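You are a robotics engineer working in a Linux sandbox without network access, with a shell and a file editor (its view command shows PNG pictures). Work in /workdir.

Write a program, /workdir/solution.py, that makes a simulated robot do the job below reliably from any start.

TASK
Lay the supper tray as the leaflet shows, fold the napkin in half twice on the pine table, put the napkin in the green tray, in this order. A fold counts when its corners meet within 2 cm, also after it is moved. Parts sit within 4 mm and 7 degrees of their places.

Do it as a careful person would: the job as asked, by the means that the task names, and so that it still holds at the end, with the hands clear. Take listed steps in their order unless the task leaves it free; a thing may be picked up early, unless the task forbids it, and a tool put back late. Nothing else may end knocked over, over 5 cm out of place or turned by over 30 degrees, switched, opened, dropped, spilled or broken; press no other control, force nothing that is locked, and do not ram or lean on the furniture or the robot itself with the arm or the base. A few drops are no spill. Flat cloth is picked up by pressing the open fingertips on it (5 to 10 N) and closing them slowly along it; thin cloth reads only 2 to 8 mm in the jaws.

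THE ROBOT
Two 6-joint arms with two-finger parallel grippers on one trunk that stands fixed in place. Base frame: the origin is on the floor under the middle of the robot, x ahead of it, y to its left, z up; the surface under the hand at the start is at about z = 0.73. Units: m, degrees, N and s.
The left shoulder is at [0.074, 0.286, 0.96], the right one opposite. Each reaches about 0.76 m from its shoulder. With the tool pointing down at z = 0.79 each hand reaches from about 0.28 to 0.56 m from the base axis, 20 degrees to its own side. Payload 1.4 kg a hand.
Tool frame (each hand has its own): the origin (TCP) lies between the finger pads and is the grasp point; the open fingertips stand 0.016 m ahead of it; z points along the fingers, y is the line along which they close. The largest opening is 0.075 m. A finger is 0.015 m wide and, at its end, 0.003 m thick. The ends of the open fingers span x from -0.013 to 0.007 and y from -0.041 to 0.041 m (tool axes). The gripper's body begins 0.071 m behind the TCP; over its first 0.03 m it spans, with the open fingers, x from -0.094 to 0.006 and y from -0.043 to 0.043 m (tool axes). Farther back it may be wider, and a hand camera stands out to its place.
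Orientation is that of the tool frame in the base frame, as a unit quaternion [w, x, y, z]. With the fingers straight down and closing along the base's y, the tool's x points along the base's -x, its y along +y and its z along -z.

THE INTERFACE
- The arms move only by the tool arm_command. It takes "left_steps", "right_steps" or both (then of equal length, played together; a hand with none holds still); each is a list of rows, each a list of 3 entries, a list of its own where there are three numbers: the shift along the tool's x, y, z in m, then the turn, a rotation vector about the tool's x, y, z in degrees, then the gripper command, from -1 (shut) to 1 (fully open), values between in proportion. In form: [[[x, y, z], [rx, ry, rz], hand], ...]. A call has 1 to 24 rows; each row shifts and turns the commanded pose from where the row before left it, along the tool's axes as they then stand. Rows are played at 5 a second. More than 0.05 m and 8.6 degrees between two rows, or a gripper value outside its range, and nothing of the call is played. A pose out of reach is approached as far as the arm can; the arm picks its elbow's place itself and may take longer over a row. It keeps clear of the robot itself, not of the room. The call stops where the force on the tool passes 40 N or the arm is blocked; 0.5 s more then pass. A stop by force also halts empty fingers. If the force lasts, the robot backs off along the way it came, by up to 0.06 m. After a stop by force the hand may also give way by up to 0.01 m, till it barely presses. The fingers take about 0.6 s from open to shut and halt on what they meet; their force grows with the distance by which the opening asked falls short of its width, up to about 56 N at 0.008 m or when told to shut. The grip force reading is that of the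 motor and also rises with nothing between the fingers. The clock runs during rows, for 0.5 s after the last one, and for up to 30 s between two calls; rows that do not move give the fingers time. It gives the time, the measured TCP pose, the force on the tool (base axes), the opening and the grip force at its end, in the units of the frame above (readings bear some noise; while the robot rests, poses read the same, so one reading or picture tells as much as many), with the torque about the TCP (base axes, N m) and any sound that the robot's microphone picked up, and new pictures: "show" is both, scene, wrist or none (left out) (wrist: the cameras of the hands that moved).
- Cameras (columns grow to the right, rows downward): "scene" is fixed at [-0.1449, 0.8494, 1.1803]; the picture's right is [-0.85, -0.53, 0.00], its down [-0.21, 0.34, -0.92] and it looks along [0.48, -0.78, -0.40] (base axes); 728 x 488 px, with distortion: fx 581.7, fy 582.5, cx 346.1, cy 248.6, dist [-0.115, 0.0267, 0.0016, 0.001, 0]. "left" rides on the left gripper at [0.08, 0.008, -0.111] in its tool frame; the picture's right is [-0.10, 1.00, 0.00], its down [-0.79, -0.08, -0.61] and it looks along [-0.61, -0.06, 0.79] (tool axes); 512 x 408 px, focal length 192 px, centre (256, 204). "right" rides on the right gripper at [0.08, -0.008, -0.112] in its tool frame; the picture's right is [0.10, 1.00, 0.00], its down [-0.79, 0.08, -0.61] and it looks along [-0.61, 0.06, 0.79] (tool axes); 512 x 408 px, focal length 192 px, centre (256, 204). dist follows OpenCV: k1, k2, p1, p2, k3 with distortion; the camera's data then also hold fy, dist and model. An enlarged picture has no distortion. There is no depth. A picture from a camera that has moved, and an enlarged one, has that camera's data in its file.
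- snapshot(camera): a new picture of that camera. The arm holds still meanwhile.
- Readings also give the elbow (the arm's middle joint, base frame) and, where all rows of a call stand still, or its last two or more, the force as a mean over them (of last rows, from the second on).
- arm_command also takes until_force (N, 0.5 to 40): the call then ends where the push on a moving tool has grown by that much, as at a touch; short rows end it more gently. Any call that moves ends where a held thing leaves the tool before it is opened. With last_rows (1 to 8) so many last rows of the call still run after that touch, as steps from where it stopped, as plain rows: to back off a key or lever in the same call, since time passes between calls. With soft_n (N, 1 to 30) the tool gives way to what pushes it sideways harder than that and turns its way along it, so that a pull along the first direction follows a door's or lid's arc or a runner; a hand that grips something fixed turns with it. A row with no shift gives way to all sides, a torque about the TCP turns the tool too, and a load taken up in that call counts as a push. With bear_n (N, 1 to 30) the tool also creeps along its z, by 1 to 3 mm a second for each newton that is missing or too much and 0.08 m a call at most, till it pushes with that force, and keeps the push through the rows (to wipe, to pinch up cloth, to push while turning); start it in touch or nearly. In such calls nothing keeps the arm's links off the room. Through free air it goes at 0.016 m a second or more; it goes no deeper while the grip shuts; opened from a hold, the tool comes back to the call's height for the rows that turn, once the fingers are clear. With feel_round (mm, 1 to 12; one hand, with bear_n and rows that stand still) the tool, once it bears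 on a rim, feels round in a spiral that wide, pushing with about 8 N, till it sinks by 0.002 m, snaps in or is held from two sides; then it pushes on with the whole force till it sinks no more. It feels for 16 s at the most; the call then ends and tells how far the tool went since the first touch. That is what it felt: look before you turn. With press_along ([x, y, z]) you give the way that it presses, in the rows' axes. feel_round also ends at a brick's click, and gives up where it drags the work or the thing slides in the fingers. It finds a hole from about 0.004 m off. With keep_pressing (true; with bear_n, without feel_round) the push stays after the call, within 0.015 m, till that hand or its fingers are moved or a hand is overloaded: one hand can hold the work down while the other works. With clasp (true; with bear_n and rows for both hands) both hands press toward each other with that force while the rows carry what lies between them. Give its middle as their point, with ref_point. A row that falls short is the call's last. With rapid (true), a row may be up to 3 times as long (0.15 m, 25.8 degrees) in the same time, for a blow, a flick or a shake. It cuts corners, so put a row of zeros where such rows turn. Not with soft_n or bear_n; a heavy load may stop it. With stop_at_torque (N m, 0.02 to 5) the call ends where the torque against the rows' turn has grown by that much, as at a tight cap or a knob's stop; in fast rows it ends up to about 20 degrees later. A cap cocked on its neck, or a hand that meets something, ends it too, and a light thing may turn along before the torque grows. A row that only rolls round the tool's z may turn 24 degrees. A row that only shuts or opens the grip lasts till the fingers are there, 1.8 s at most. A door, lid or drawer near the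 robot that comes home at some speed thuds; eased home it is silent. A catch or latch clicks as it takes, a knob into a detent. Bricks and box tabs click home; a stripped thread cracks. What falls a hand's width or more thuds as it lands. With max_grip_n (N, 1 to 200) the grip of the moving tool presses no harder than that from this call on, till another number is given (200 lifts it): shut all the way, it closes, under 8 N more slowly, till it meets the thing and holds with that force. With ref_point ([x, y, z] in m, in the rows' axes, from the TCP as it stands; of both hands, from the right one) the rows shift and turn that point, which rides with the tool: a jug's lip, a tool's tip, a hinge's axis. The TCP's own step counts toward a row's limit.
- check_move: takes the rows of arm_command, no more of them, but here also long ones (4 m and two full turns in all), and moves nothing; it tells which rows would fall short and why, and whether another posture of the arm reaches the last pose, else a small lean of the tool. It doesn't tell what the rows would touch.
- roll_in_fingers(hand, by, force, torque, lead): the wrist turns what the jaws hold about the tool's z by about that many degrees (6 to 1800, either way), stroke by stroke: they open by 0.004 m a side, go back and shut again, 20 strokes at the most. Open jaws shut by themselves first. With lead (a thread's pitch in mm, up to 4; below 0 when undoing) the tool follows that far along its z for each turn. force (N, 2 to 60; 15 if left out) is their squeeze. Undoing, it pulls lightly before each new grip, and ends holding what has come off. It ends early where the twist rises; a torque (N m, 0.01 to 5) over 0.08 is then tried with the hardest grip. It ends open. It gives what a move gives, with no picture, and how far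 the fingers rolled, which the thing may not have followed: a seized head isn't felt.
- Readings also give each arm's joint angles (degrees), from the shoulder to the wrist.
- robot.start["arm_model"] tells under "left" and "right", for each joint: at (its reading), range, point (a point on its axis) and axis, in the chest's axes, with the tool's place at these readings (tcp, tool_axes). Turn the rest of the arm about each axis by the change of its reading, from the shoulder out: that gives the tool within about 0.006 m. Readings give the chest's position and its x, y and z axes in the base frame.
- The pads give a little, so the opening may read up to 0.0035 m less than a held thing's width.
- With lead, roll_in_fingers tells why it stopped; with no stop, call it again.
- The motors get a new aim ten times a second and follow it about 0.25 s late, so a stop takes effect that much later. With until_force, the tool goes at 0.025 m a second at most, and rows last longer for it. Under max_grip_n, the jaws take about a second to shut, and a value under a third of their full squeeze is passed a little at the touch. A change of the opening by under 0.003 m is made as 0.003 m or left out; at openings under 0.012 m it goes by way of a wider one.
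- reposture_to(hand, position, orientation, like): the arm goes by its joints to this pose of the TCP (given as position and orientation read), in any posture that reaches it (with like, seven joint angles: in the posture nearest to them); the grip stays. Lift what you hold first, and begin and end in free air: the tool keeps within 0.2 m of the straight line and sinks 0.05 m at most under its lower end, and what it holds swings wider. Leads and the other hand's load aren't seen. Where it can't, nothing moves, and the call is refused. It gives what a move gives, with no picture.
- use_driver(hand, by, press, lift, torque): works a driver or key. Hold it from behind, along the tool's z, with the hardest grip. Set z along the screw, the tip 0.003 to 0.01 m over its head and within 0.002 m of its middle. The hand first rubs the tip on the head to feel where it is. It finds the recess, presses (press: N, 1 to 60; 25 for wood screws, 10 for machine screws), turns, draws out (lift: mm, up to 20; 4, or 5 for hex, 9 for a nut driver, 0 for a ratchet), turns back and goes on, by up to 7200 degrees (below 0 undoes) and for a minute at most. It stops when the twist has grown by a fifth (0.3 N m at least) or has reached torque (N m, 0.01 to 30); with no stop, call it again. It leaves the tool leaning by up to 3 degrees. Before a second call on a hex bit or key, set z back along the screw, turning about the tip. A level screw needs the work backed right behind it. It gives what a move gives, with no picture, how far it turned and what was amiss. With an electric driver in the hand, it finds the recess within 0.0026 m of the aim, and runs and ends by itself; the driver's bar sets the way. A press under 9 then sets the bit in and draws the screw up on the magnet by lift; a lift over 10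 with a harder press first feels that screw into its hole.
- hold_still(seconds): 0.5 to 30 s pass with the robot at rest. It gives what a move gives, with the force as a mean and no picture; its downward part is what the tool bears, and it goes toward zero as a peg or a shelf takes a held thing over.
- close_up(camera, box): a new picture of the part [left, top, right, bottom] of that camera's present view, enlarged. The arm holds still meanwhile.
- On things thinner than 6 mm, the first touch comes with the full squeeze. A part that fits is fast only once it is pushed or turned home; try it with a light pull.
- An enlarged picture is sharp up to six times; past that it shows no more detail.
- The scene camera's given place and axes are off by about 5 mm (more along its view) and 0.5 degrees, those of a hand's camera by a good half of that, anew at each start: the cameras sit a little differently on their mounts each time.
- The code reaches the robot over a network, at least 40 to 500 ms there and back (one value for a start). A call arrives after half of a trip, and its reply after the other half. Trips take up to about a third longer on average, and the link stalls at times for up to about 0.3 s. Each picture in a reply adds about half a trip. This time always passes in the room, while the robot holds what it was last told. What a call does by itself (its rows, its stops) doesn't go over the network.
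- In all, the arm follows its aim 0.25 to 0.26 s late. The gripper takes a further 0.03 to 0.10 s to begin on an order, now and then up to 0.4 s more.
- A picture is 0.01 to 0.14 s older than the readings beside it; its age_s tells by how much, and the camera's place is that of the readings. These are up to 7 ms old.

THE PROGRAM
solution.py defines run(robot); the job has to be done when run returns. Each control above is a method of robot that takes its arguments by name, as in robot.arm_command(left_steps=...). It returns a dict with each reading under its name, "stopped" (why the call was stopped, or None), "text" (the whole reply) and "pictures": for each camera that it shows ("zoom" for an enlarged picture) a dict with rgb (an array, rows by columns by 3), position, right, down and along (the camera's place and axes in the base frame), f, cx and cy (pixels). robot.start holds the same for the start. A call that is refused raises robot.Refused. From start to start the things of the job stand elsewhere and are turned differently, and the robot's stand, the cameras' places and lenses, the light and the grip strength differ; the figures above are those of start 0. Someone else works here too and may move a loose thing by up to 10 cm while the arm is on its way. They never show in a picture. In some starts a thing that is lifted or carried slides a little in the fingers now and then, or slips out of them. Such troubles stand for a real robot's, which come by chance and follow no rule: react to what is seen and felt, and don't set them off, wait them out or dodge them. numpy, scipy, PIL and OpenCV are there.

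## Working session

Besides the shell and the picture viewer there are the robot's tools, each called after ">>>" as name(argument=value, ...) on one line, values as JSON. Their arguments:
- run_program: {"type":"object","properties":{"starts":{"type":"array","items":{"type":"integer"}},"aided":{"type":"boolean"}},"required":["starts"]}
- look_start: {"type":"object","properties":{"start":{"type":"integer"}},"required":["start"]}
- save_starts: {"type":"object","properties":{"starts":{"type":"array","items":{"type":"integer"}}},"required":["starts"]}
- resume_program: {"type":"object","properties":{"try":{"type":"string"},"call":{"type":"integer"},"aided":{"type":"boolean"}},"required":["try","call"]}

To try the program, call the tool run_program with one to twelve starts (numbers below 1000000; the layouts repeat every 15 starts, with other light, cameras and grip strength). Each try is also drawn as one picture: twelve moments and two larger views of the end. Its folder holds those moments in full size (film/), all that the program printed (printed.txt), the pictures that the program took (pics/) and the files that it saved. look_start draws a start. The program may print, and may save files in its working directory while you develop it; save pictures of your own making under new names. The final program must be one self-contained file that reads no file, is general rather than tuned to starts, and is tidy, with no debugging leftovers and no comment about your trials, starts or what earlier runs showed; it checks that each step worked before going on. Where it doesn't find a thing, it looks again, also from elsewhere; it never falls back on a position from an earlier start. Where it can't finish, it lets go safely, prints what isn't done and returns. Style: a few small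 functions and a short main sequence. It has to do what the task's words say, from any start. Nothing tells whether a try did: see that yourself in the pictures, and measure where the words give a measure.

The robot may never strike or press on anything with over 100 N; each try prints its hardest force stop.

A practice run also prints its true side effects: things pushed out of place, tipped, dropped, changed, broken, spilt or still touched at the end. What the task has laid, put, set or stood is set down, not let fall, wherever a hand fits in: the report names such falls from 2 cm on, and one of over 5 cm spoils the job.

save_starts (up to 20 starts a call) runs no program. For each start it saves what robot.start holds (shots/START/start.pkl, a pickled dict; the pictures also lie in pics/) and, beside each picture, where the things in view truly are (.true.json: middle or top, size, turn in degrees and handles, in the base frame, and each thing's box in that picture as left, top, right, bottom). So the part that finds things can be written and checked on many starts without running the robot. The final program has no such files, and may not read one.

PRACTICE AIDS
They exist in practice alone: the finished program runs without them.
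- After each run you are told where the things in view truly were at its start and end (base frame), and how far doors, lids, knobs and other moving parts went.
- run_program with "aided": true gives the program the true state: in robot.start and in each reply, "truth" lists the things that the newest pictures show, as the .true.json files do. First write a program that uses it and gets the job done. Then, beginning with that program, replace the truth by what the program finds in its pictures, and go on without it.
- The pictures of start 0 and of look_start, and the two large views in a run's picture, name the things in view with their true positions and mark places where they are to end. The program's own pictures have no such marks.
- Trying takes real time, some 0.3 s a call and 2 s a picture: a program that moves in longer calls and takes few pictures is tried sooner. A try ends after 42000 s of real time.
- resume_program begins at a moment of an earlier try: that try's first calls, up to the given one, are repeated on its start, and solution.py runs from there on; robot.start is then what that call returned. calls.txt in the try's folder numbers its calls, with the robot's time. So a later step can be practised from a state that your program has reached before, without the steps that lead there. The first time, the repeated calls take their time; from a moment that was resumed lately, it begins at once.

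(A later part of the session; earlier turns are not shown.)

View /workdir/dev/m1.jpg

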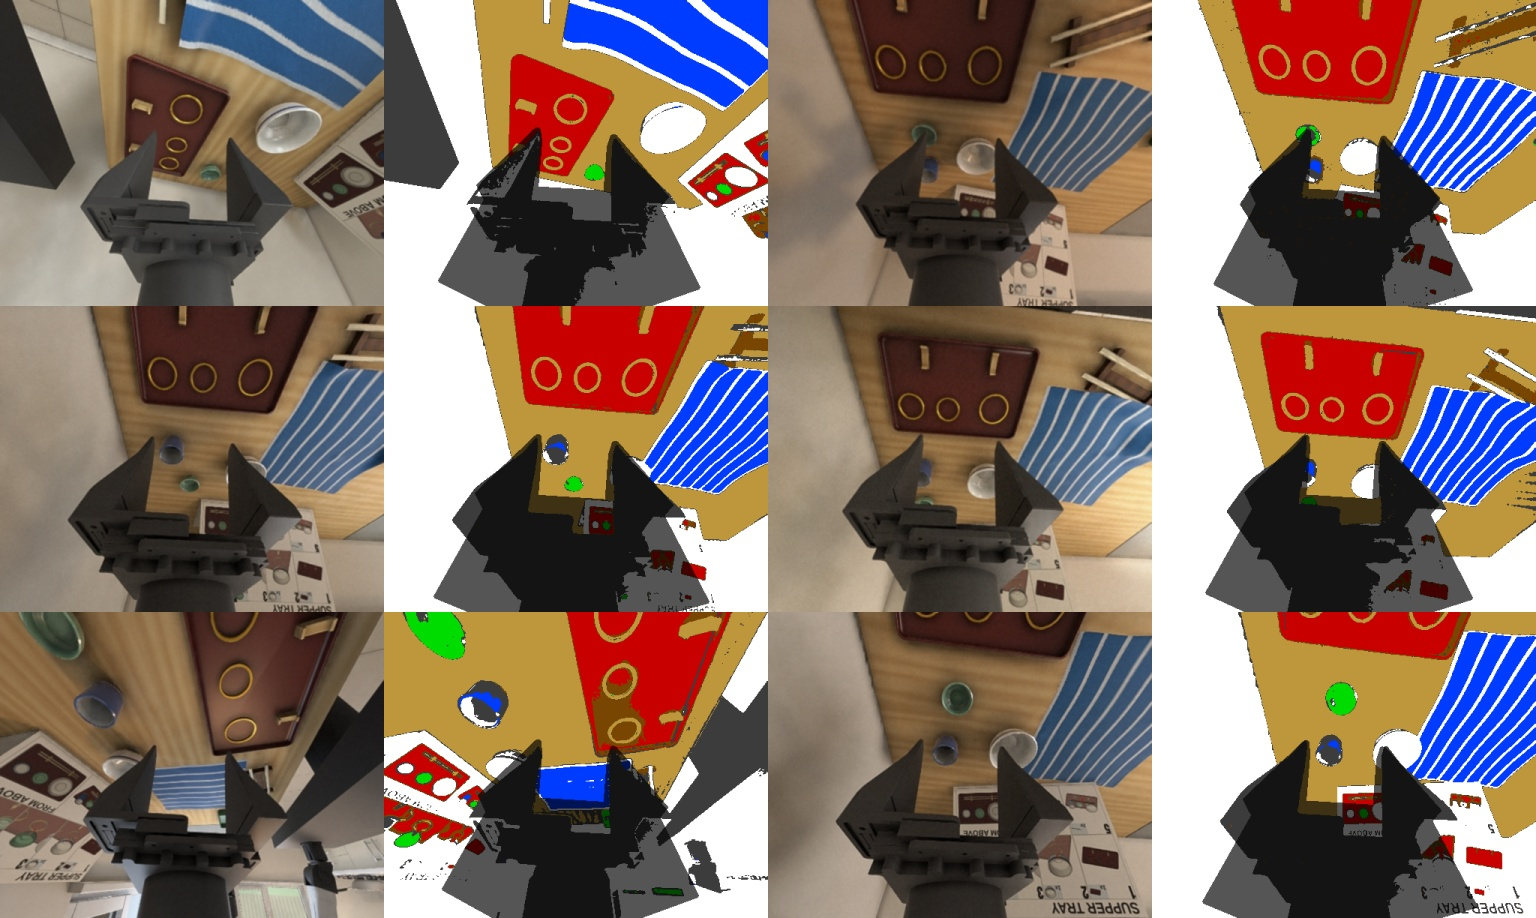

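```bash
cd /workdir; ls . dev src runs; cat src/a_base.py src/b_models.py
```

```text
.:
dev
pics
runs
shots
solution.py
src
start0

dev:
build.py
cal1.pkl
cal1.py
cal2.py
cal3.pkl
cal3.py
cal4.py
cal5.py
col.py
e1.py
e2.py
e3.py
e4.py
e5.py
e6.py
ed.py
head.py
lib0.py
m1.jpg
m2.jpg
mont.py
o.txt
off.py
show.py
show2.py
t.py
t2.py
t3.py
t4.py
t5.py
t6.py
tr.py

runs:
002_start8
003_start4
003_start5
004_start15
004_start23
004_start26
005_start13
006_start30
006_start34
006_start35
006_start37
006_start38
006_start41
007_start30
007_start31
007_start32
007_start37
007_start38
007_start41
008_start30
008_start35
008_start37
008_start38
008_start39
008_start41

src:
a_base.py
b_models.py
c_seeing.py
d_moving.py
e_survey.py
"""Lay the supper tray, fold the napkin twice and put it in the green tray.

The arms' readings are several degrees off, so each picture of a known thing
also refines a model of each arm's errors. All poses are 4 x 4 matrices in the
base frame, and are true poses unless they are called readings.
"""
import itertools
from collections import namedtuple

import cv2
import numpy as np
from scipy import ndimage
from scipy.spatial.transform import Rotation

TABLE = 0.73
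HANDS = ("left", "right")
WIDE = 0.075    # largest opening of the jaws
TIP = 0.016     # how far the fingertips stand ahead of the TCP
UP = np.array([0.0, 0.0, 1.0])


class Failed(Exception):
    """A step of the job could not be done."""


# ---------------------------------------------------------------- geometry

def unit(v):
    return v / np.maximum(np.linalg.norm(v, axis=-1, keepdims=True), 1e-12)


def turn(rotvec):
    return cv2.Rodrigues(np.array(rotvec, float))[0]


def turn_of(rotation):
    return Rotation.from_matrix(rotation).as_rotvec()


def pose(position=(0, 0, 0), rotation=np.eye(3)):
    result = np.eye(4)
    result[:3, :3], result[:3, 3] = rotation, position
    return result


def flat_pose(x, y, z=TABLE, yaw=0.0):
    return pose((x, y, z), turn(UP * np.radians(yaw)))


def yaw_of(direction):
    return np.degrees(np.arctan2(direction[1], direction[0]))


def lean_of(frame):
    return np.degrees(np.arccos(np.clip(frame[2, 2], -1, 1)))


def apply(frame, points):
    return np.asarray(points) @ frame[:3, :3].T + frame[:3, 3]


def shifted(frame, by):
    return pose(frame[:3, 3] + by, frame[:3, :3])


def difference(a, b):
    """The shift and the turn, in base axes, that lead from pose a to pose b."""
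    return np.r_[b[:3, 3] - a[:3, 3], turn_of(b[:3, :3] @ a[:3, :3].T)]


def advanced(frame, by):
    return pose(frame[:3, 3] + by[:3], turn(by[3:]) @ frame[:3, :3])


def pointing(yaw, tilt=0.0, roll=0.0):
    """Tool axes with the fingers leaning from straight down: by tilt toward yaw, by roll to the left of it."""
    return Rotation.from_euler("ZXY", [yaw, roll, 180 - tilt], degrees=True).as_matrix()


def tips_at(point, rotation):
    return pose(point - TIP * rotation[:, 2], rotation)


def circle(radius, count=48):
    angles = np.linspace(0, 2 * np.pi, count, endpoint=False)
    return radius * np.c_[np.cos(angles), np.sin(angles), np.zeros(count)]


class Chain:
    """Kinematics of one arm; joint angles are in radians."""

    def __init__(self, model, chest):
        self.used = [j for j, axis in enumerate(model["axis"]) if any(axis)]
        self.axes = unit(np.array(model["axis"])[self.used])
        self.points = np.array(model["point"])[self.used] + chest
        self.home = np.radians(model["at"])[self.used]
        self.limits = np.radians(model["range"])[self.used]
        self.tool = pose(model["tcp"] + chest, turn(turn_of(np.transpose(model["tool_axes"]))))

    def forward(self, joints):
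        """The tool's pose and its Jacobian."""
        frame, axes, points = np.eye(4), [], []
        for axis, point, angle in zip(self.axes, self.points, joints - self.home):
            axes.append(frame[:3, :3] @ axis)
            points.append(apply(frame, point))
            rotation = turn(axis * angle)
            frame = frame @ pose(point - rotation @ point, rotation)
        frame = frame @ self.tool
        return frame, np.c_[np.cross(axes, frame[:3, 3] - points), axes].T

    def inverse(self, target, joints):
        """Joint angles that come nearest to the target, and the distance left over."""
        for _ in range(25):
            frame, jacobian = self.forward(joints)
            error = difference(frame, target)
            if np.abs(error).max() < 2e-5:
                break
            step = jacobian.T @ np.linalg.solve(jacobian @ jacobian.T + 1e-5 * np.eye(6), error)
            joints = joints + step * min(1.0, 0.5 / np.abs(step).max())
            joints[2] = max(joints[2], 0.02)
        return joints, np.linalg.norm(error)


class Estimate:
    """A Kalman filter over named groups of unknowns."""

    def __init__(self):
        self.mean, self.cov, self.slots = np.zeros(0), np.zeros((0, 0)), {}

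    def reset(self, name, mean, sigma):
        if name not in self.slots:
            self.slots[name] = len(self.mean) + np.arange(len(sigma))
            self.mean = np.pad(self.mean, (0, len(sigma)))
            self.cov = np.pad(self.cov, (0, len(sigma)))
        self.fade(name, 0.0, sigma)
        self.mean[self.slots[name]] = mean

    def fade(self, name, kept, sigma):
        """Keep only a share of a group, and add new uncertainty to it."""
        slot = self.slots[name]
        self.mean[slot] *= kept
        self.cov[slot] *= kept
        self.cov[:, slot] *= kept
        self.cov[slot, slot] += np.square(sigma)

    def get(self, name, mean=None):
        return (self.mean if mean is None else mean)[self.slots[name]]

    def put(self, name, frame, sigma):
        self.reset(name, np.r_[frame[:3, 3], turn_of(frame[:3, :3])], sigma)

    def where(self, name, mean=None):
        values = self.get(name, mean)
        return pose(values[:3], turn(values[3:]))

    def solve(self, residuals, names, mean, outlier):
        """A robust Gauss-Newton step from mean; the result is not yet taken over."""
        errors = residuals(mean)
        jacobian = np.zeros((len(errors), len(mean)))
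        for i in np.concatenate([self.slots[name] for name in names]):
            nudged = mean.copy()
            nudged[i] += 1e-6
            jacobian[:, i] = (residuals(nudged) - errors) / 1e-6
        prior, step = np.linalg.inv(self.cov), np.zeros(len(mean))
        for scale in outlier * np.array([4, 2, 1, 1, 1]):
            weighted = jacobian.T / (1 + ((errors + jacobian @ step) / scale) ** 2) ** 2
            cov = np.linalg.inv(prior + weighted @ jacobian)
            step = cov @ (prior @ (self.mean - mean) - weighted @ errors)
        return mean + step, (cov + cov.T) / 2

    def update(self, residuals, names, outlier):
        self.mean, self.cov = self.solve(residuals, names, self.mean, outlier)


# ---------------------------------------------------------------- what things look like

# Points of an edge, with the level direction in which its colour falls off. Where the camera
# faces the wall under the edge, the outline lies lower by depth (nan: it is not used there).
Edge = namedtuple("Edge", "points outward depth colour")

CONTRAST = {
    "red": lambda r, g, b: r - 1.6 * g + 0.45 * b,
    "gold": lambda r, g, b: g - 0.6 * b,
    "green": lambda r, g, b: (1.5 * g - r - 0.5 * b) * 160 / (g + 60),
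    "blue": lambda r, g, b: b - r,
    "white": lambda r, g, b: np.minimum(r, b),
}


def round_edge(radius, z, colour, depth=0.0, centre=(0, 0), sense=1):
    return Edge(circle(radius) + [*centre, z], sense * circle(1.0), depth, colour)


def straight_edges(corners, z, colour, depth, trim):
    """The sides of an anticlockwise polygon, without its corners."""
    corners = np.c_[corners, np.full(len(corners), z)]
    edges = []
    for a, b in zip(corners, np.roll(corners, -1, axis=0)):
        along, count = unit(b - a), max(6, int(np.linalg.norm(b - a) / 0.008))
        points = np.linspace(a + trim * along, b - trim * along, count)
        edges.append(Edge(points, np.tile(np.cross(along, UP), (count, 1)), depth, colour))
    return edges


def rectangle(x, y):
    return np.array([(x, y), (-x, y), (-x, -y), (x, -y)])


# The leaflet's layout, in the tray's frame: x away from the diner, y to the diner's left.
Vessel = namedtuple("Vessel", "radius height colour place ring")
VESSELS = {
    "rice bowl": Vessel(0.050, 0.055, "white", (0.022, 0.0775), 0.0285),
    "relish dish": Vessel(0.029, 0.027, "green", (0.030, -0.018), 0.0225),
    "tea cup": Vessel(0.027, 0.058, "blue", (0.030, -0.094), 0.0245),
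}
STICK_PLACES = {"near chopstick": -0.0615, "far chopstick": -0.0505}
TRAY_HALF, TRAY_FLOOR, REST_TOP = (0.085, 0.1375), 0.004, 0.018
GREEN_HALF, GREEN_FLOOR, GREEN_RIM = 0.105, 0.005, 0.030
STAND_HALF, STAND_TOP = (0.035, 0.071), 0.013
STICK_HALF, STICK_THICK = 0.105, 0.007
NAPKIN = 0.322

STICK_OUTLINE = [(0.0025, STICK_HALF), (-0.0025, STICK_HALF), (-0.0035, -STICK_HALF), (0.0035, -STICK_HALF)]
EDGES = {
    "tray": straight_edges(rectangle(*TRAY_HALF), 0.011, "red", 0.009, 0.016)
    + [round_edge(v.ring + sense * 0.002, 0.008, "gold", np.nan, v.place, sense)
       for v in VESSELS.values() for sense in (1, -1)],
    "green tray": straight_edges(rectangle(GREEN_HALF, GREEN_HALF), 0.029, "green", np.nan, 0.02),
    "rice bowl": [round_edge(0.0497, 0.0545, "white")],
    "relish dish": [round_edge(0.0287, 0.0265, "green")],
    "tea cup": [round_edge(0.0267, 0.0575, "blue", np.nan), round_edge(0.0235, 0.0575, "blue", sense=-1)],
    **{name: straight_edges(STICK_OUTLINE, 0.0025, "white", 0.005, 0.001) for name in STICK_PLACES},
}

# Convex pieces of the gripper in the tool's frame; a finger's y counts from its inner face.
FINGER = [
    [(0.006, 0, TIP), (0.006, 0.003, TIP), (-0.009, 0, TIP), (-0.009, 0.003, TIP),
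     (0.006, 0, -0.056), (0.006, 0.022, -0.056), (-0.05, 0, -0.056), (-0.05, 0.022, -0.056)],
    [(-0.009, 0, TIP), (-0.094, 0, -0.05), (-0.094, 0.008, -0.056), (0, 0, -0.056), (0, 0.02, -0.056)],
]
PALM = list(itertools.product((-0.09, 0.006), (-0.05, 0.05), (-0.056, -0.1)))
FINGER_END = np.array([(0.005, 0.0077, -0.012), (0.006, 0.0027, 0.015), (0.006, 0.0002, TIP),
                       (-0.008, 0.0002, TIP), (-0.02, 0.0002, 0.004)])


def gripper_pieces(opening):
    return [(np.array(piece) + [0, opening / 2, 0]) * [1, side, 1]
            for piece in FINGER for side in (1, -1)] + [np.array(PALM)]
```

```bash
cd /workdir; cat src/c_seeing.py src/d_moving.py src/e_survey.py
```

```text
# ---------------------------------------------------------------- seeing

class Arm:
    """One arm with the estimate of its errors."""

    # Joint offsets, shift of the base, shift of the tool, shift and turn of the camera.
    SIGMA = np.r_[np.radians([0.5, 1, 1, 4, 3, 4]), [0.02] * 3, [0.006] * 3, [0.003] * 3, [0.005] * 3]
    # What those leave unexplained; it changes as the joints move.
    SLACK = np.array([0.0012] * 3 + [0.004] * 3)

    def __init__(self, robot, hand, estimate):
        start = robot.start
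        self.robot, self.hand, self.estimate, self.slack = robot, hand, estimate, hand + " slack"
        self.chain = Chain(start["arm_model"][hand], np.array(start["chest position"]))
        self.joints = self.chain.home
        estimate.reset(hand, 0.0, self.SIGMA)
        estimate.reset(self.slack, 0.0, self.SLACK)
        self.read(start)
        self.aim, self.asked = self.reading, self.opening
        self.mount = np.linalg.inv(self.reading) @ camera_reading(start["pictures"][hand])
        self.anchor()

    def anchor(self):
        """Take in that the fingertips lie within some millimetres of their reading."""
        def residuals(mean):
            return (self.tool(mean=mean) - self.reading)[:3, 3] / 0.007
        self.estimate.update(residuals, [self.hand], 9)

    def read(self, reply):
        w, x, y, z = reply[self.hand + "_orientation"]
        self.opening = reply[self.hand + "_opening"]
        self.force = np.array(reply.get(self.hand + "_mean force", reply[self.hand + "_force"]))
        self.follow(pose(reply[self.hand + "_position"], Rotation.from_quat([x, y, z, w]).as_matrix()))

    def follow(self, reading):
        joints = self.chain.inverse(reading, self.joints)[0]
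        kept = np.exp(-np.linalg.norm(joints - self.joints))
        self.estimate.fade(self.slack, kept, self.SLACK * np.sqrt(1 - kept ** 2))
        self.reading, self.joints = reading, joints

    def tool(self, joints=None, mean=None):
        errors, slack = self.estimate.get(self.hand, mean), self.estimate.get(self.slack, mean)
        frame = self.chain.forward((self.joints if joints is None else joints) + errors[:6])[0]
        return pose(apply(frame, errors[9:12]) + errors[6:9] + slack[:3], turn(slack[3:]) @ frame[:3, :3])

    def camera_in_tool(self, mean=None):
        errors = self.estimate.get(self.hand, mean)
        return pose(self.mount[:3, 3] + errors[12:15], turn(errors[15:]) @ self.mount[:3, :3])

    def joints_for(self, target):
        """The joint readings at which the tool truly has this pose, and the distance left over."""
        errors, slack = self.estimate.get(self.hand), self.estimate.get(self.slack)
        rotation = turn(-slack[3:]) @ target[:3, :3]
        position = target[:3, 3] - slack[:3] - errors[6:9] - rotation @ errors[9:12]
        joints, miss = self.chain.inverse(pose(position, rotation), self.chain.home)
        return joints - errors[:6], miss

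    def reading_for(self, target):
        joints = self.joints_for(target)[0]
        return self.chain.forward(joints)[0] @ np.linalg.inv(self.tool(joints)) @ target

    def room(self, target):
        """Degrees left to the nearest joint limit, or to a stretched elbow; below 0 out of reach."""
        joints, miss = self.joints_for(target)
        low, high = self.chain.limits.T
        return -90.0 if miss > 1e-3 else np.degrees(min(*(joints - low), *(high - joints), joints[2] - 0.2))


def camera_reading(picture):
    axes = np.c_[picture["right"], picture["down"], picture["along"]]
    return pose(picture["position"], turn(turn_of(axes)))


class View:
    """A picture from a hand's camera. It is to be used before that hand moves on."""

    def __init__(self, arm, picture):
        arm.follow(camera_reading(picture) @ np.linalg.inv(arm.mount))
        self.arm, self.f, self.centre = arm, picture["f"], np.array([picture["cx"], picture["cy"]]) - 0.5
        self.rgb = cv2.GaussianBlur(picture["rgb"].astype(np.float32), (0, 0), 0.7)

    def camera(self, mean=None):
        return self.arm.tool(mean=mean) @ self.arm.camera_in_tool(mean)

    def pixels(self, points, camera=None):
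        local = apply(np.linalg.inv(self.camera() if camera is None else camera), points)
        return self.f * local[..., :2] / np.maximum(local[..., 2:], 1e-3) + self.centre

    def on_plane(self, pixels, z):
        camera = self.camera()
        rays = np.c_[(pixels - self.centre) / self.f, np.ones(len(pixels))] @ camera[:3, :3].T
        return camera[:3, 3] + rays * (z - camera[2, 3]) / np.minimum(rays[:, 2:], -1e-3)

    def open_pixels(self):
        """1 where the hand's own gripper doesn't hide the room."""
        mask = np.ones(self.rgb.shape[:2], np.float32)
        for piece in gripper_pieces(self.arm.opening):
            outline = cv2.convexHull(np.int32(self.pixels(piece, self.arm.camera_in_tool()).round()))
            cv2.fillConvexPoly(mask, outline, 0)
            cv2.polylines(mask, [outline], True, 0, int(self.f / 50))
        return mask

    def colours(self):
        """Masks of the colours that tell the things apart."""
        r, g, b = np.moveaxis(np.log(self.rgb + 6), -1, 0)
        warm, tint = g - b, r - 1.45 * g + 0.45 * b
        lit = self.rgb.max(axis=2) > 35
        woody = lit & (np.abs(tint) < 0.13) & (warm > 0.25)
        wood = np.median(warm[woody]) if woody.mean() > 0.05 else 0.42
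        return {
            "red": lit & (tint > 0.25),
            "brown": (tint > 0.14) & (warm > 0.1),
            "green": lit & (tint < -0.16) & (warm > -0.04),
            "blue": lit & (b - r > 0.15) & (warm < -0.08),
            "wood": woody & (warm > wood - 0.14),
            "white": (np.abs(tint) < 0.1) & (warm > -0.1) & (warm < wood - 0.2) & (self.rgb[..., 1] > 70),
        }


def sample(image, pixels):
    pixels = np.float32(np.clip(pixels, -9999, 9999))
    return cv2.remap(np.float32(image), pixels[..., 0], pixels[..., 1], cv2.INTER_LINEAR)


def find_edge(view, edge, frame, camera, reach, clear):
    """Search across an edge for its step in colour: its points in view, their pixels, normals, success."""
    eye = apply(np.linalg.inv(frame), camera[:3, 3])
    facing = np.sum((eye - edge.points) * edge.outward, axis=1) > 0
    points = edge.points - np.outer(facing, UP) * np.nan_to_num(edge.depth)
    pixels = view.pixels(apply(frame, points), camera)
    along = unit(view.pixels(apply(frame, points + 1e-4 * np.cross(UP, edge.outward)), camera) - pixels)
    normals = along[:, ::-1] * [-1, 1]
    scale = view.f / np.linalg.norm(points - eye, axis=1)
    offsets = np.outer(np.maximum(reach * scale, 2.5), np.linspace(-1.25, 1.25, 51))
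    lines = pixels[:, None] + offsets[..., None] * normals[:, None]
    profile = np.mean([sample(view.rgb, lines + aside * along[:, None]) for aside in (-1.5, 0, 1.5)], axis=0)
    spacing = np.median(offsets[:, 1] - offsets[:, 0])
    blur = max(1.0, 0.8 / spacing)
    drop = -ndimage.gaussian_filter1d(CONTRAST[edge.colour](*np.moveaxis(profile, -1, 0)), blur, order=1)
    drop *= 2.5 * blur / (profile.mean(axis=(1, 2))[:, None] + 20)
    best = 4 + np.argmax((drop * np.exp(-np.linspace(-1, 1, 51) ** 2))[:, 4:-4], axis=1)
    rows = np.arange(len(points))
    found = (drop[rows, best] > 0.04) & (best > 4) & (best < 46)
    free = sample(clear, lines) > 0.99
    seen = free[:, 20:31].all(axis=1) & ~(facing & np.isnan(edge.depth))
    found &= free[rows, best - 4] & free[rows, best + 4]
    return [a[seen] for a in (points, lines[rows, best], normals / np.hypot(1, 0.0008 * scale)[:, None], found)]


def fit(view, name, reach=0.005, least=0.55, mean=None):
    """Lay a thing's edges on the picture; if enough of them match, update its pose and the arm's errors."""
    estimate, clear = view.arm.estimate, view.open_pixels()
    mean = estimate.mean if mean is None else mean

    def residuals(values):
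        expected = view.pixels(apply(estimate.where(name, values), points[found]), view.camera(values))
        return np.sum((expected - pixels[found]) * normals[found], axis=1)

    for width in [*np.geomspace(reach, 0.0015, 2 + int(reach / 0.004)), 0.0015]:
        parts = [find_edge(view, edge, estimate.where(name, mean), view.camera(mean), width, clear)
                 for edge in EDGES[name]]
        points, pixels, normals, found = map(np.concatenate, zip(*parts))
        if found.sum() < 12:
            return False
        mean, cov = estimate.solve(residuals, [view.arm.hand, view.arm.slack, name], mean, max(0.8, width / 0.003))
    matched = np.sum(np.abs(residuals(mean)) < 1.0)
    TRACE("fit", view, name, mean, points, pixels, found, matched, residuals(mean))  # DEV
    if matched < max(12, least * len(found)):
        return False
    estimate.mean, estimate.cov = mean, cov
    return True


def fit_fingers(view):
    """Correct the camera's place on the hand by where the ends of the open fingers show."""
    arm = view.arm
    ends = [(FINGER_END + [0, arm.opening / 2, 0]) * [1, side, 1] for side in (1, -1)]
    slopes = np.gradient(cv2.GaussianBlur(np.log(view.rgb + 10), (0, 0), view.f / 400), axis=(1, 0))
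    shifts = np.array(list(itertools.product(np.linspace(-0.07, 0.07, 85) * view.f, repeat=2)))
    seen = []
    for end in ends:
        corners = view.pixels(end, arm.camera_in_tool())
        outline = np.concatenate([np.linspace(a, b, count, endpoint=False)
                                  for a, b, count in zip(corners, corners[1:], (24, 4, 12, 12))])
        along, lines = unit(np.diff(outline, axis=0)), outline[:-1] + shifts[:, None]
        step = sample(slopes[0], lines) * along[:, 1:] - sample(slopes[1], lines) * along[:, :1]
        seen.append(corners[2] + shifts[np.sqrt(np.linalg.norm(step, axis=2)).sum(axis=1).argmax()])

    def residuals(mean):
        expected = view.pixels([end[2] for end in ends], arm.camera_in_tool(mean))
        return np.ravel(expected - seen) / (0.003 * view.f)

    arm.estimate.update(residuals, [arm.hand], 6)
    TRACE("fingers", np.round(residuals(arm.estimate.mean), 1))  # DEV


# The table seen from above, as a grid of cells.
CELL = 0.002
GRID = np.stack(np.meshgrid(np.arange(0.1, 0.9, CELL), np.arange(-0.7, 0.6, CELL), indexing="ij"), axis=-1)


def from_above(view, z=TABLE):
    """The colour masks laid on the level plane at z; under "seen", where the view reaches."""
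    pixels = view.pixels(np.dstack([GRID, np.full(GRID.shape[:2], z)]))
    seen = sample(view.open_pixels(), pixels) > 0.99
    return {"seen": seen, **{name: seen & (sample(mask, pixels) > 0.5) for name, mask in view.colours().items()}}


def stencil(outlines, yaw, margin):
    """Grid masks of some convex outlines turned by yaw, and of a band round them."""
    size = int((np.linalg.norm(np.concatenate(outlines), axis=1).max() + margin) / CELL) + 2
    inside = np.zeros((2 * size + 1, 2 * size + 1), np.uint8)
    for outline in outlines:
        cells = outline[:, :2] @ flat_pose(0, 0, 0, yaw)[:2, :2].T / CELL + size
        cv2.fillConvexPoly(inside, np.int32(cells[:, ::-1].round()), 1)
    distance = cv2.distanceTransform(1 - inside, cv2.DIST_L2, 3) * CELL
    return np.float32(inside), np.float32((distance > 0.4 * margin) & (distance < margin))


def best_match(mask, around, seen, outlines, yaws=(0,), margin=0.02):
    """Where the outlines are filled by one mask and surrounded by the other: (score, x, y, yaw)."""
    def share(image, kernel):
        total, visible = (cv2.filter2D(np.float32(a), -1, kernel, borderType=cv2.BORDER_CONSTANT)
                          for a in (image & seen, seen))
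        return total / np.maximum(visible, 0.6 * kernel.sum())

    matches = []
    for yaw in yaws:
        inside, band = stencil(outlines, yaw, margin)
        score = share(mask, inside) * share(around, band)
        score = cv2.GaussianBlur(score, (0, 0), 2)
        cell = np.unravel_index(score.argmax(), score.shape)
        matches.append((score[cell], *GRID[cell], yaw))
    return max(matches)


# ---------------------------------------------------------------- moving

PLAY = np.radians(0.45)    # how far a joint at rest may lag behind its command


def play(rows, **options):
    """Send each arm's rows of (reading, opening); the reply to the last call."""
    for first in range(0, max(map(len, rows.values())), 24):
        steps = {}
        for arm, own in rows.items():
            for reading, arm.asked in own[first:first + 24]:
                step, arm.aim = np.linalg.inv(arm.aim) @ reading, reading
                steps.setdefault(arm.hand + "_steps", []).append(
                    [step[:3, 3].tolist(), np.degrees(turn_of(step[:3, :3])).tolist(),
                     float(np.clip(2 * arm.asked / WIDE - 1, -1, 1))])
        reply = arm.robot.arm_command(**steps, **options)
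        reply["stopped"] = reply["stopped"] or next((key for key in reply if "out of reach" in key), None)
        for arm in rows:
            arm.read(reply)
            jacobian = arm.chain.forward(arm.joints)[1]
            lag = np.clip(np.linalg.pinv(jacobian) @ difference(arm.reading, arm.aim), -PLAY, PLAY)
            arm.aim = arm.reading if reply["stopped"] else advanced(arm.reading, jacobian @ lag)
        if reply["stopped"]:
            break
    return reply


def move(paths, step=0.03, opening=None, **options):
    """Lead each arm through its poses, the arms in step with each other."""
    rows = {arm: [(arm.aim, None)] for arm in paths}
    for targets in zip(*paths.values()):
        if min(arm.room(target) for arm, target in zip(paths, targets)) < 0:
            raise Failed("a pose is out of reach")
        legs = {arm: (rows[arm][-1][0], difference(rows[arm][-1][0], arm.reading_for(target)))
                for arm, target in zip(paths, targets)}
        count = 1 + int(max(max(np.linalg.norm(way[:3]) / step, np.linalg.norm(way[3:]) / 0.14)
                            for _, way in legs.values()))
        for arm, (begin, way) in legs.items():
            rows[arm] += [(advanced(begin, way * (i + 1) / count), arm.asked if opening is None else opening)
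                          for i in range(count)]
    reply = play({arm: own[1:] for arm, own in rows.items()}, **options)
    if reply["stopped"] and "until_force" not in options:
        raise Failed(f"a move was stopped: {reply['stopped']}")
    return reply


def grip(arms, opening, count=1, **options):
    return play({arm: [(arm.aim, value) for value in np.linspace(arm.asked, opening, count + 1)[1:]]
                 for arm in arms}, **options)


def settle(targets, within=0.0007):
    """Add to the commands what the joints' friction has held back."""
    for _ in range(4):
        errors = {arm: difference(arm.tool(), target) for arm, target in targets.items()}
        TRACE("settle", *[np.round(e * ([1e3] * 3 + [57.3] * 3), 1) for e in errors.values()])  # DEV
        rows = {arm: [(advanced(arm.aim, 0.9 * error), arm.asked)] for arm, error in errors.items()
                if within < np.linalg.norm(error * [1, 1, 1, 0.06, 0.06, 0.06]) < 0.015}
        if not rows:
            return
        play(rows)


def glance(arm, around=None):
    """A new picture from this hand: all of its view, or enlarged to just hold the points."""
    if around is None:
        return View(arm, arm.robot.snapshot(camera=arm.hand)["pictures"][arm.hand])
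    lens = arm.robot.start["pictures"][arm.hand]
    size = np.array(lens["rgb"].shape[1::-1])
    local = apply(np.linalg.inv(arm.tool() @ arm.camera_in_tool()), around)
    pixels = lens["f"] * local[:, :2] / np.maximum(local[:, 2:], 1e-3) + [lens["cx"], lens["cy"]]
    low = np.clip(pixels.min(axis=0), 0, size - 64)
    box = np.r_[low, np.clip(pixels.max(axis=0), low + 64, size)]
    return View(arm, arm.robot.close_up(camera=arm.hand, box=[int(v) for v in box])["pictures"]["zoom"])


# ---------------------------------------------------------------- looking round

# Poses (x, y, z, yaw, tilt, roll) of the left and the right hand, well above all that stands on the table.
LOOKOUTS = [
    ((0.33, 0.28, 0.93, 0, -5, 0), (0.30, -0.28, 0.93, 0, -5, 0)),
    ((0.38, 0.28, 0.90, 70, 5, 0), (0.36, -0.20, 0.88, -75, 10, 0)),
    ((0.35, -0.08, 0.90, -5, -5, -20), (0.45, -0.32, 0.93, 0, 0, 0)),
    ((0.40, 0.28, 0.88, -75, 15, 0), (0.38, -0.30, 0.88, 70, 15, 0)),
]
TRAYS = {"tray": ("red", TRAY_HALF, 0.008), "green tray": ("green", (GREEN_HALF, GREEN_HALF), 0.02)}


def lookout(x, y, z, *angles):
    return pose((x, y, z), pointing(*angles))


def find_tray(view, name, known):
    """Search the whole view for one of the trays; if its place is known, this tells the arm's errors."""
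    estimate, (colour, half, height) = view.arm.estimate, TRAYS[name]
    masks = from_above(view, TABLE + height)
    score, x, y, yaw = best_match(masks[colour], ~masks[colour], masks["seen"], [rectangle(*half)], range(-40, 45, 8))
    TRACE("find", name, np.round([score, x, y, yaw], 3))  # DEV
    if score < 0.5:
        return False
    if not known:
        estimate.put(name, flat_pose(x, y, TABLE, yaw), [0.05, 0.05, 1e-4, 1e-4, 1e-4, 0.2])
    middle = view.pixels((x, y, TABLE))
    mean, _ = estimate.solve(lambda m: (view.pixels(estimate.get(name, m)[:3], view.camera(m)) - middle) / 4,
                             [view.arm.hand, name], estimate.mean, 99)
    return fit(view, name, 0.014 if known else 0.025, mean=mean)


def survey(arms):
    """Look at the trays from several sides, which finds them and tells the arms' errors."""
    reply, known, views = arms[0].robot.start, set(), {arm: [] for arm in arms}
    for poses in [None] + LOOKOUTS:
        if poses:
            reply = move({arm: [lookout(*p)] for arm, p in zip(arms, poses)}, show="wrist")
        for arm, nearest in zip(arms[::-1], TRAYS):
            view = View(arm, reply["pictures"][arm.hand])
            views[arm].append(view)
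            for name in dict.fromkeys([nearest, "tray"]):
                if (name == nearest or name in known) and find_tray(view, name, name in known):
                    known.add(name)
    for arm in arms:
        view = View(arm, reply["pictures"][arm.hand])
        view.rgb = np.mean([v.rgb for v in views[arm]], axis=0)
        fit_fingers(view)
    if len(known) < len(TRAYS):
        raise Failed("the trays were not found")
```

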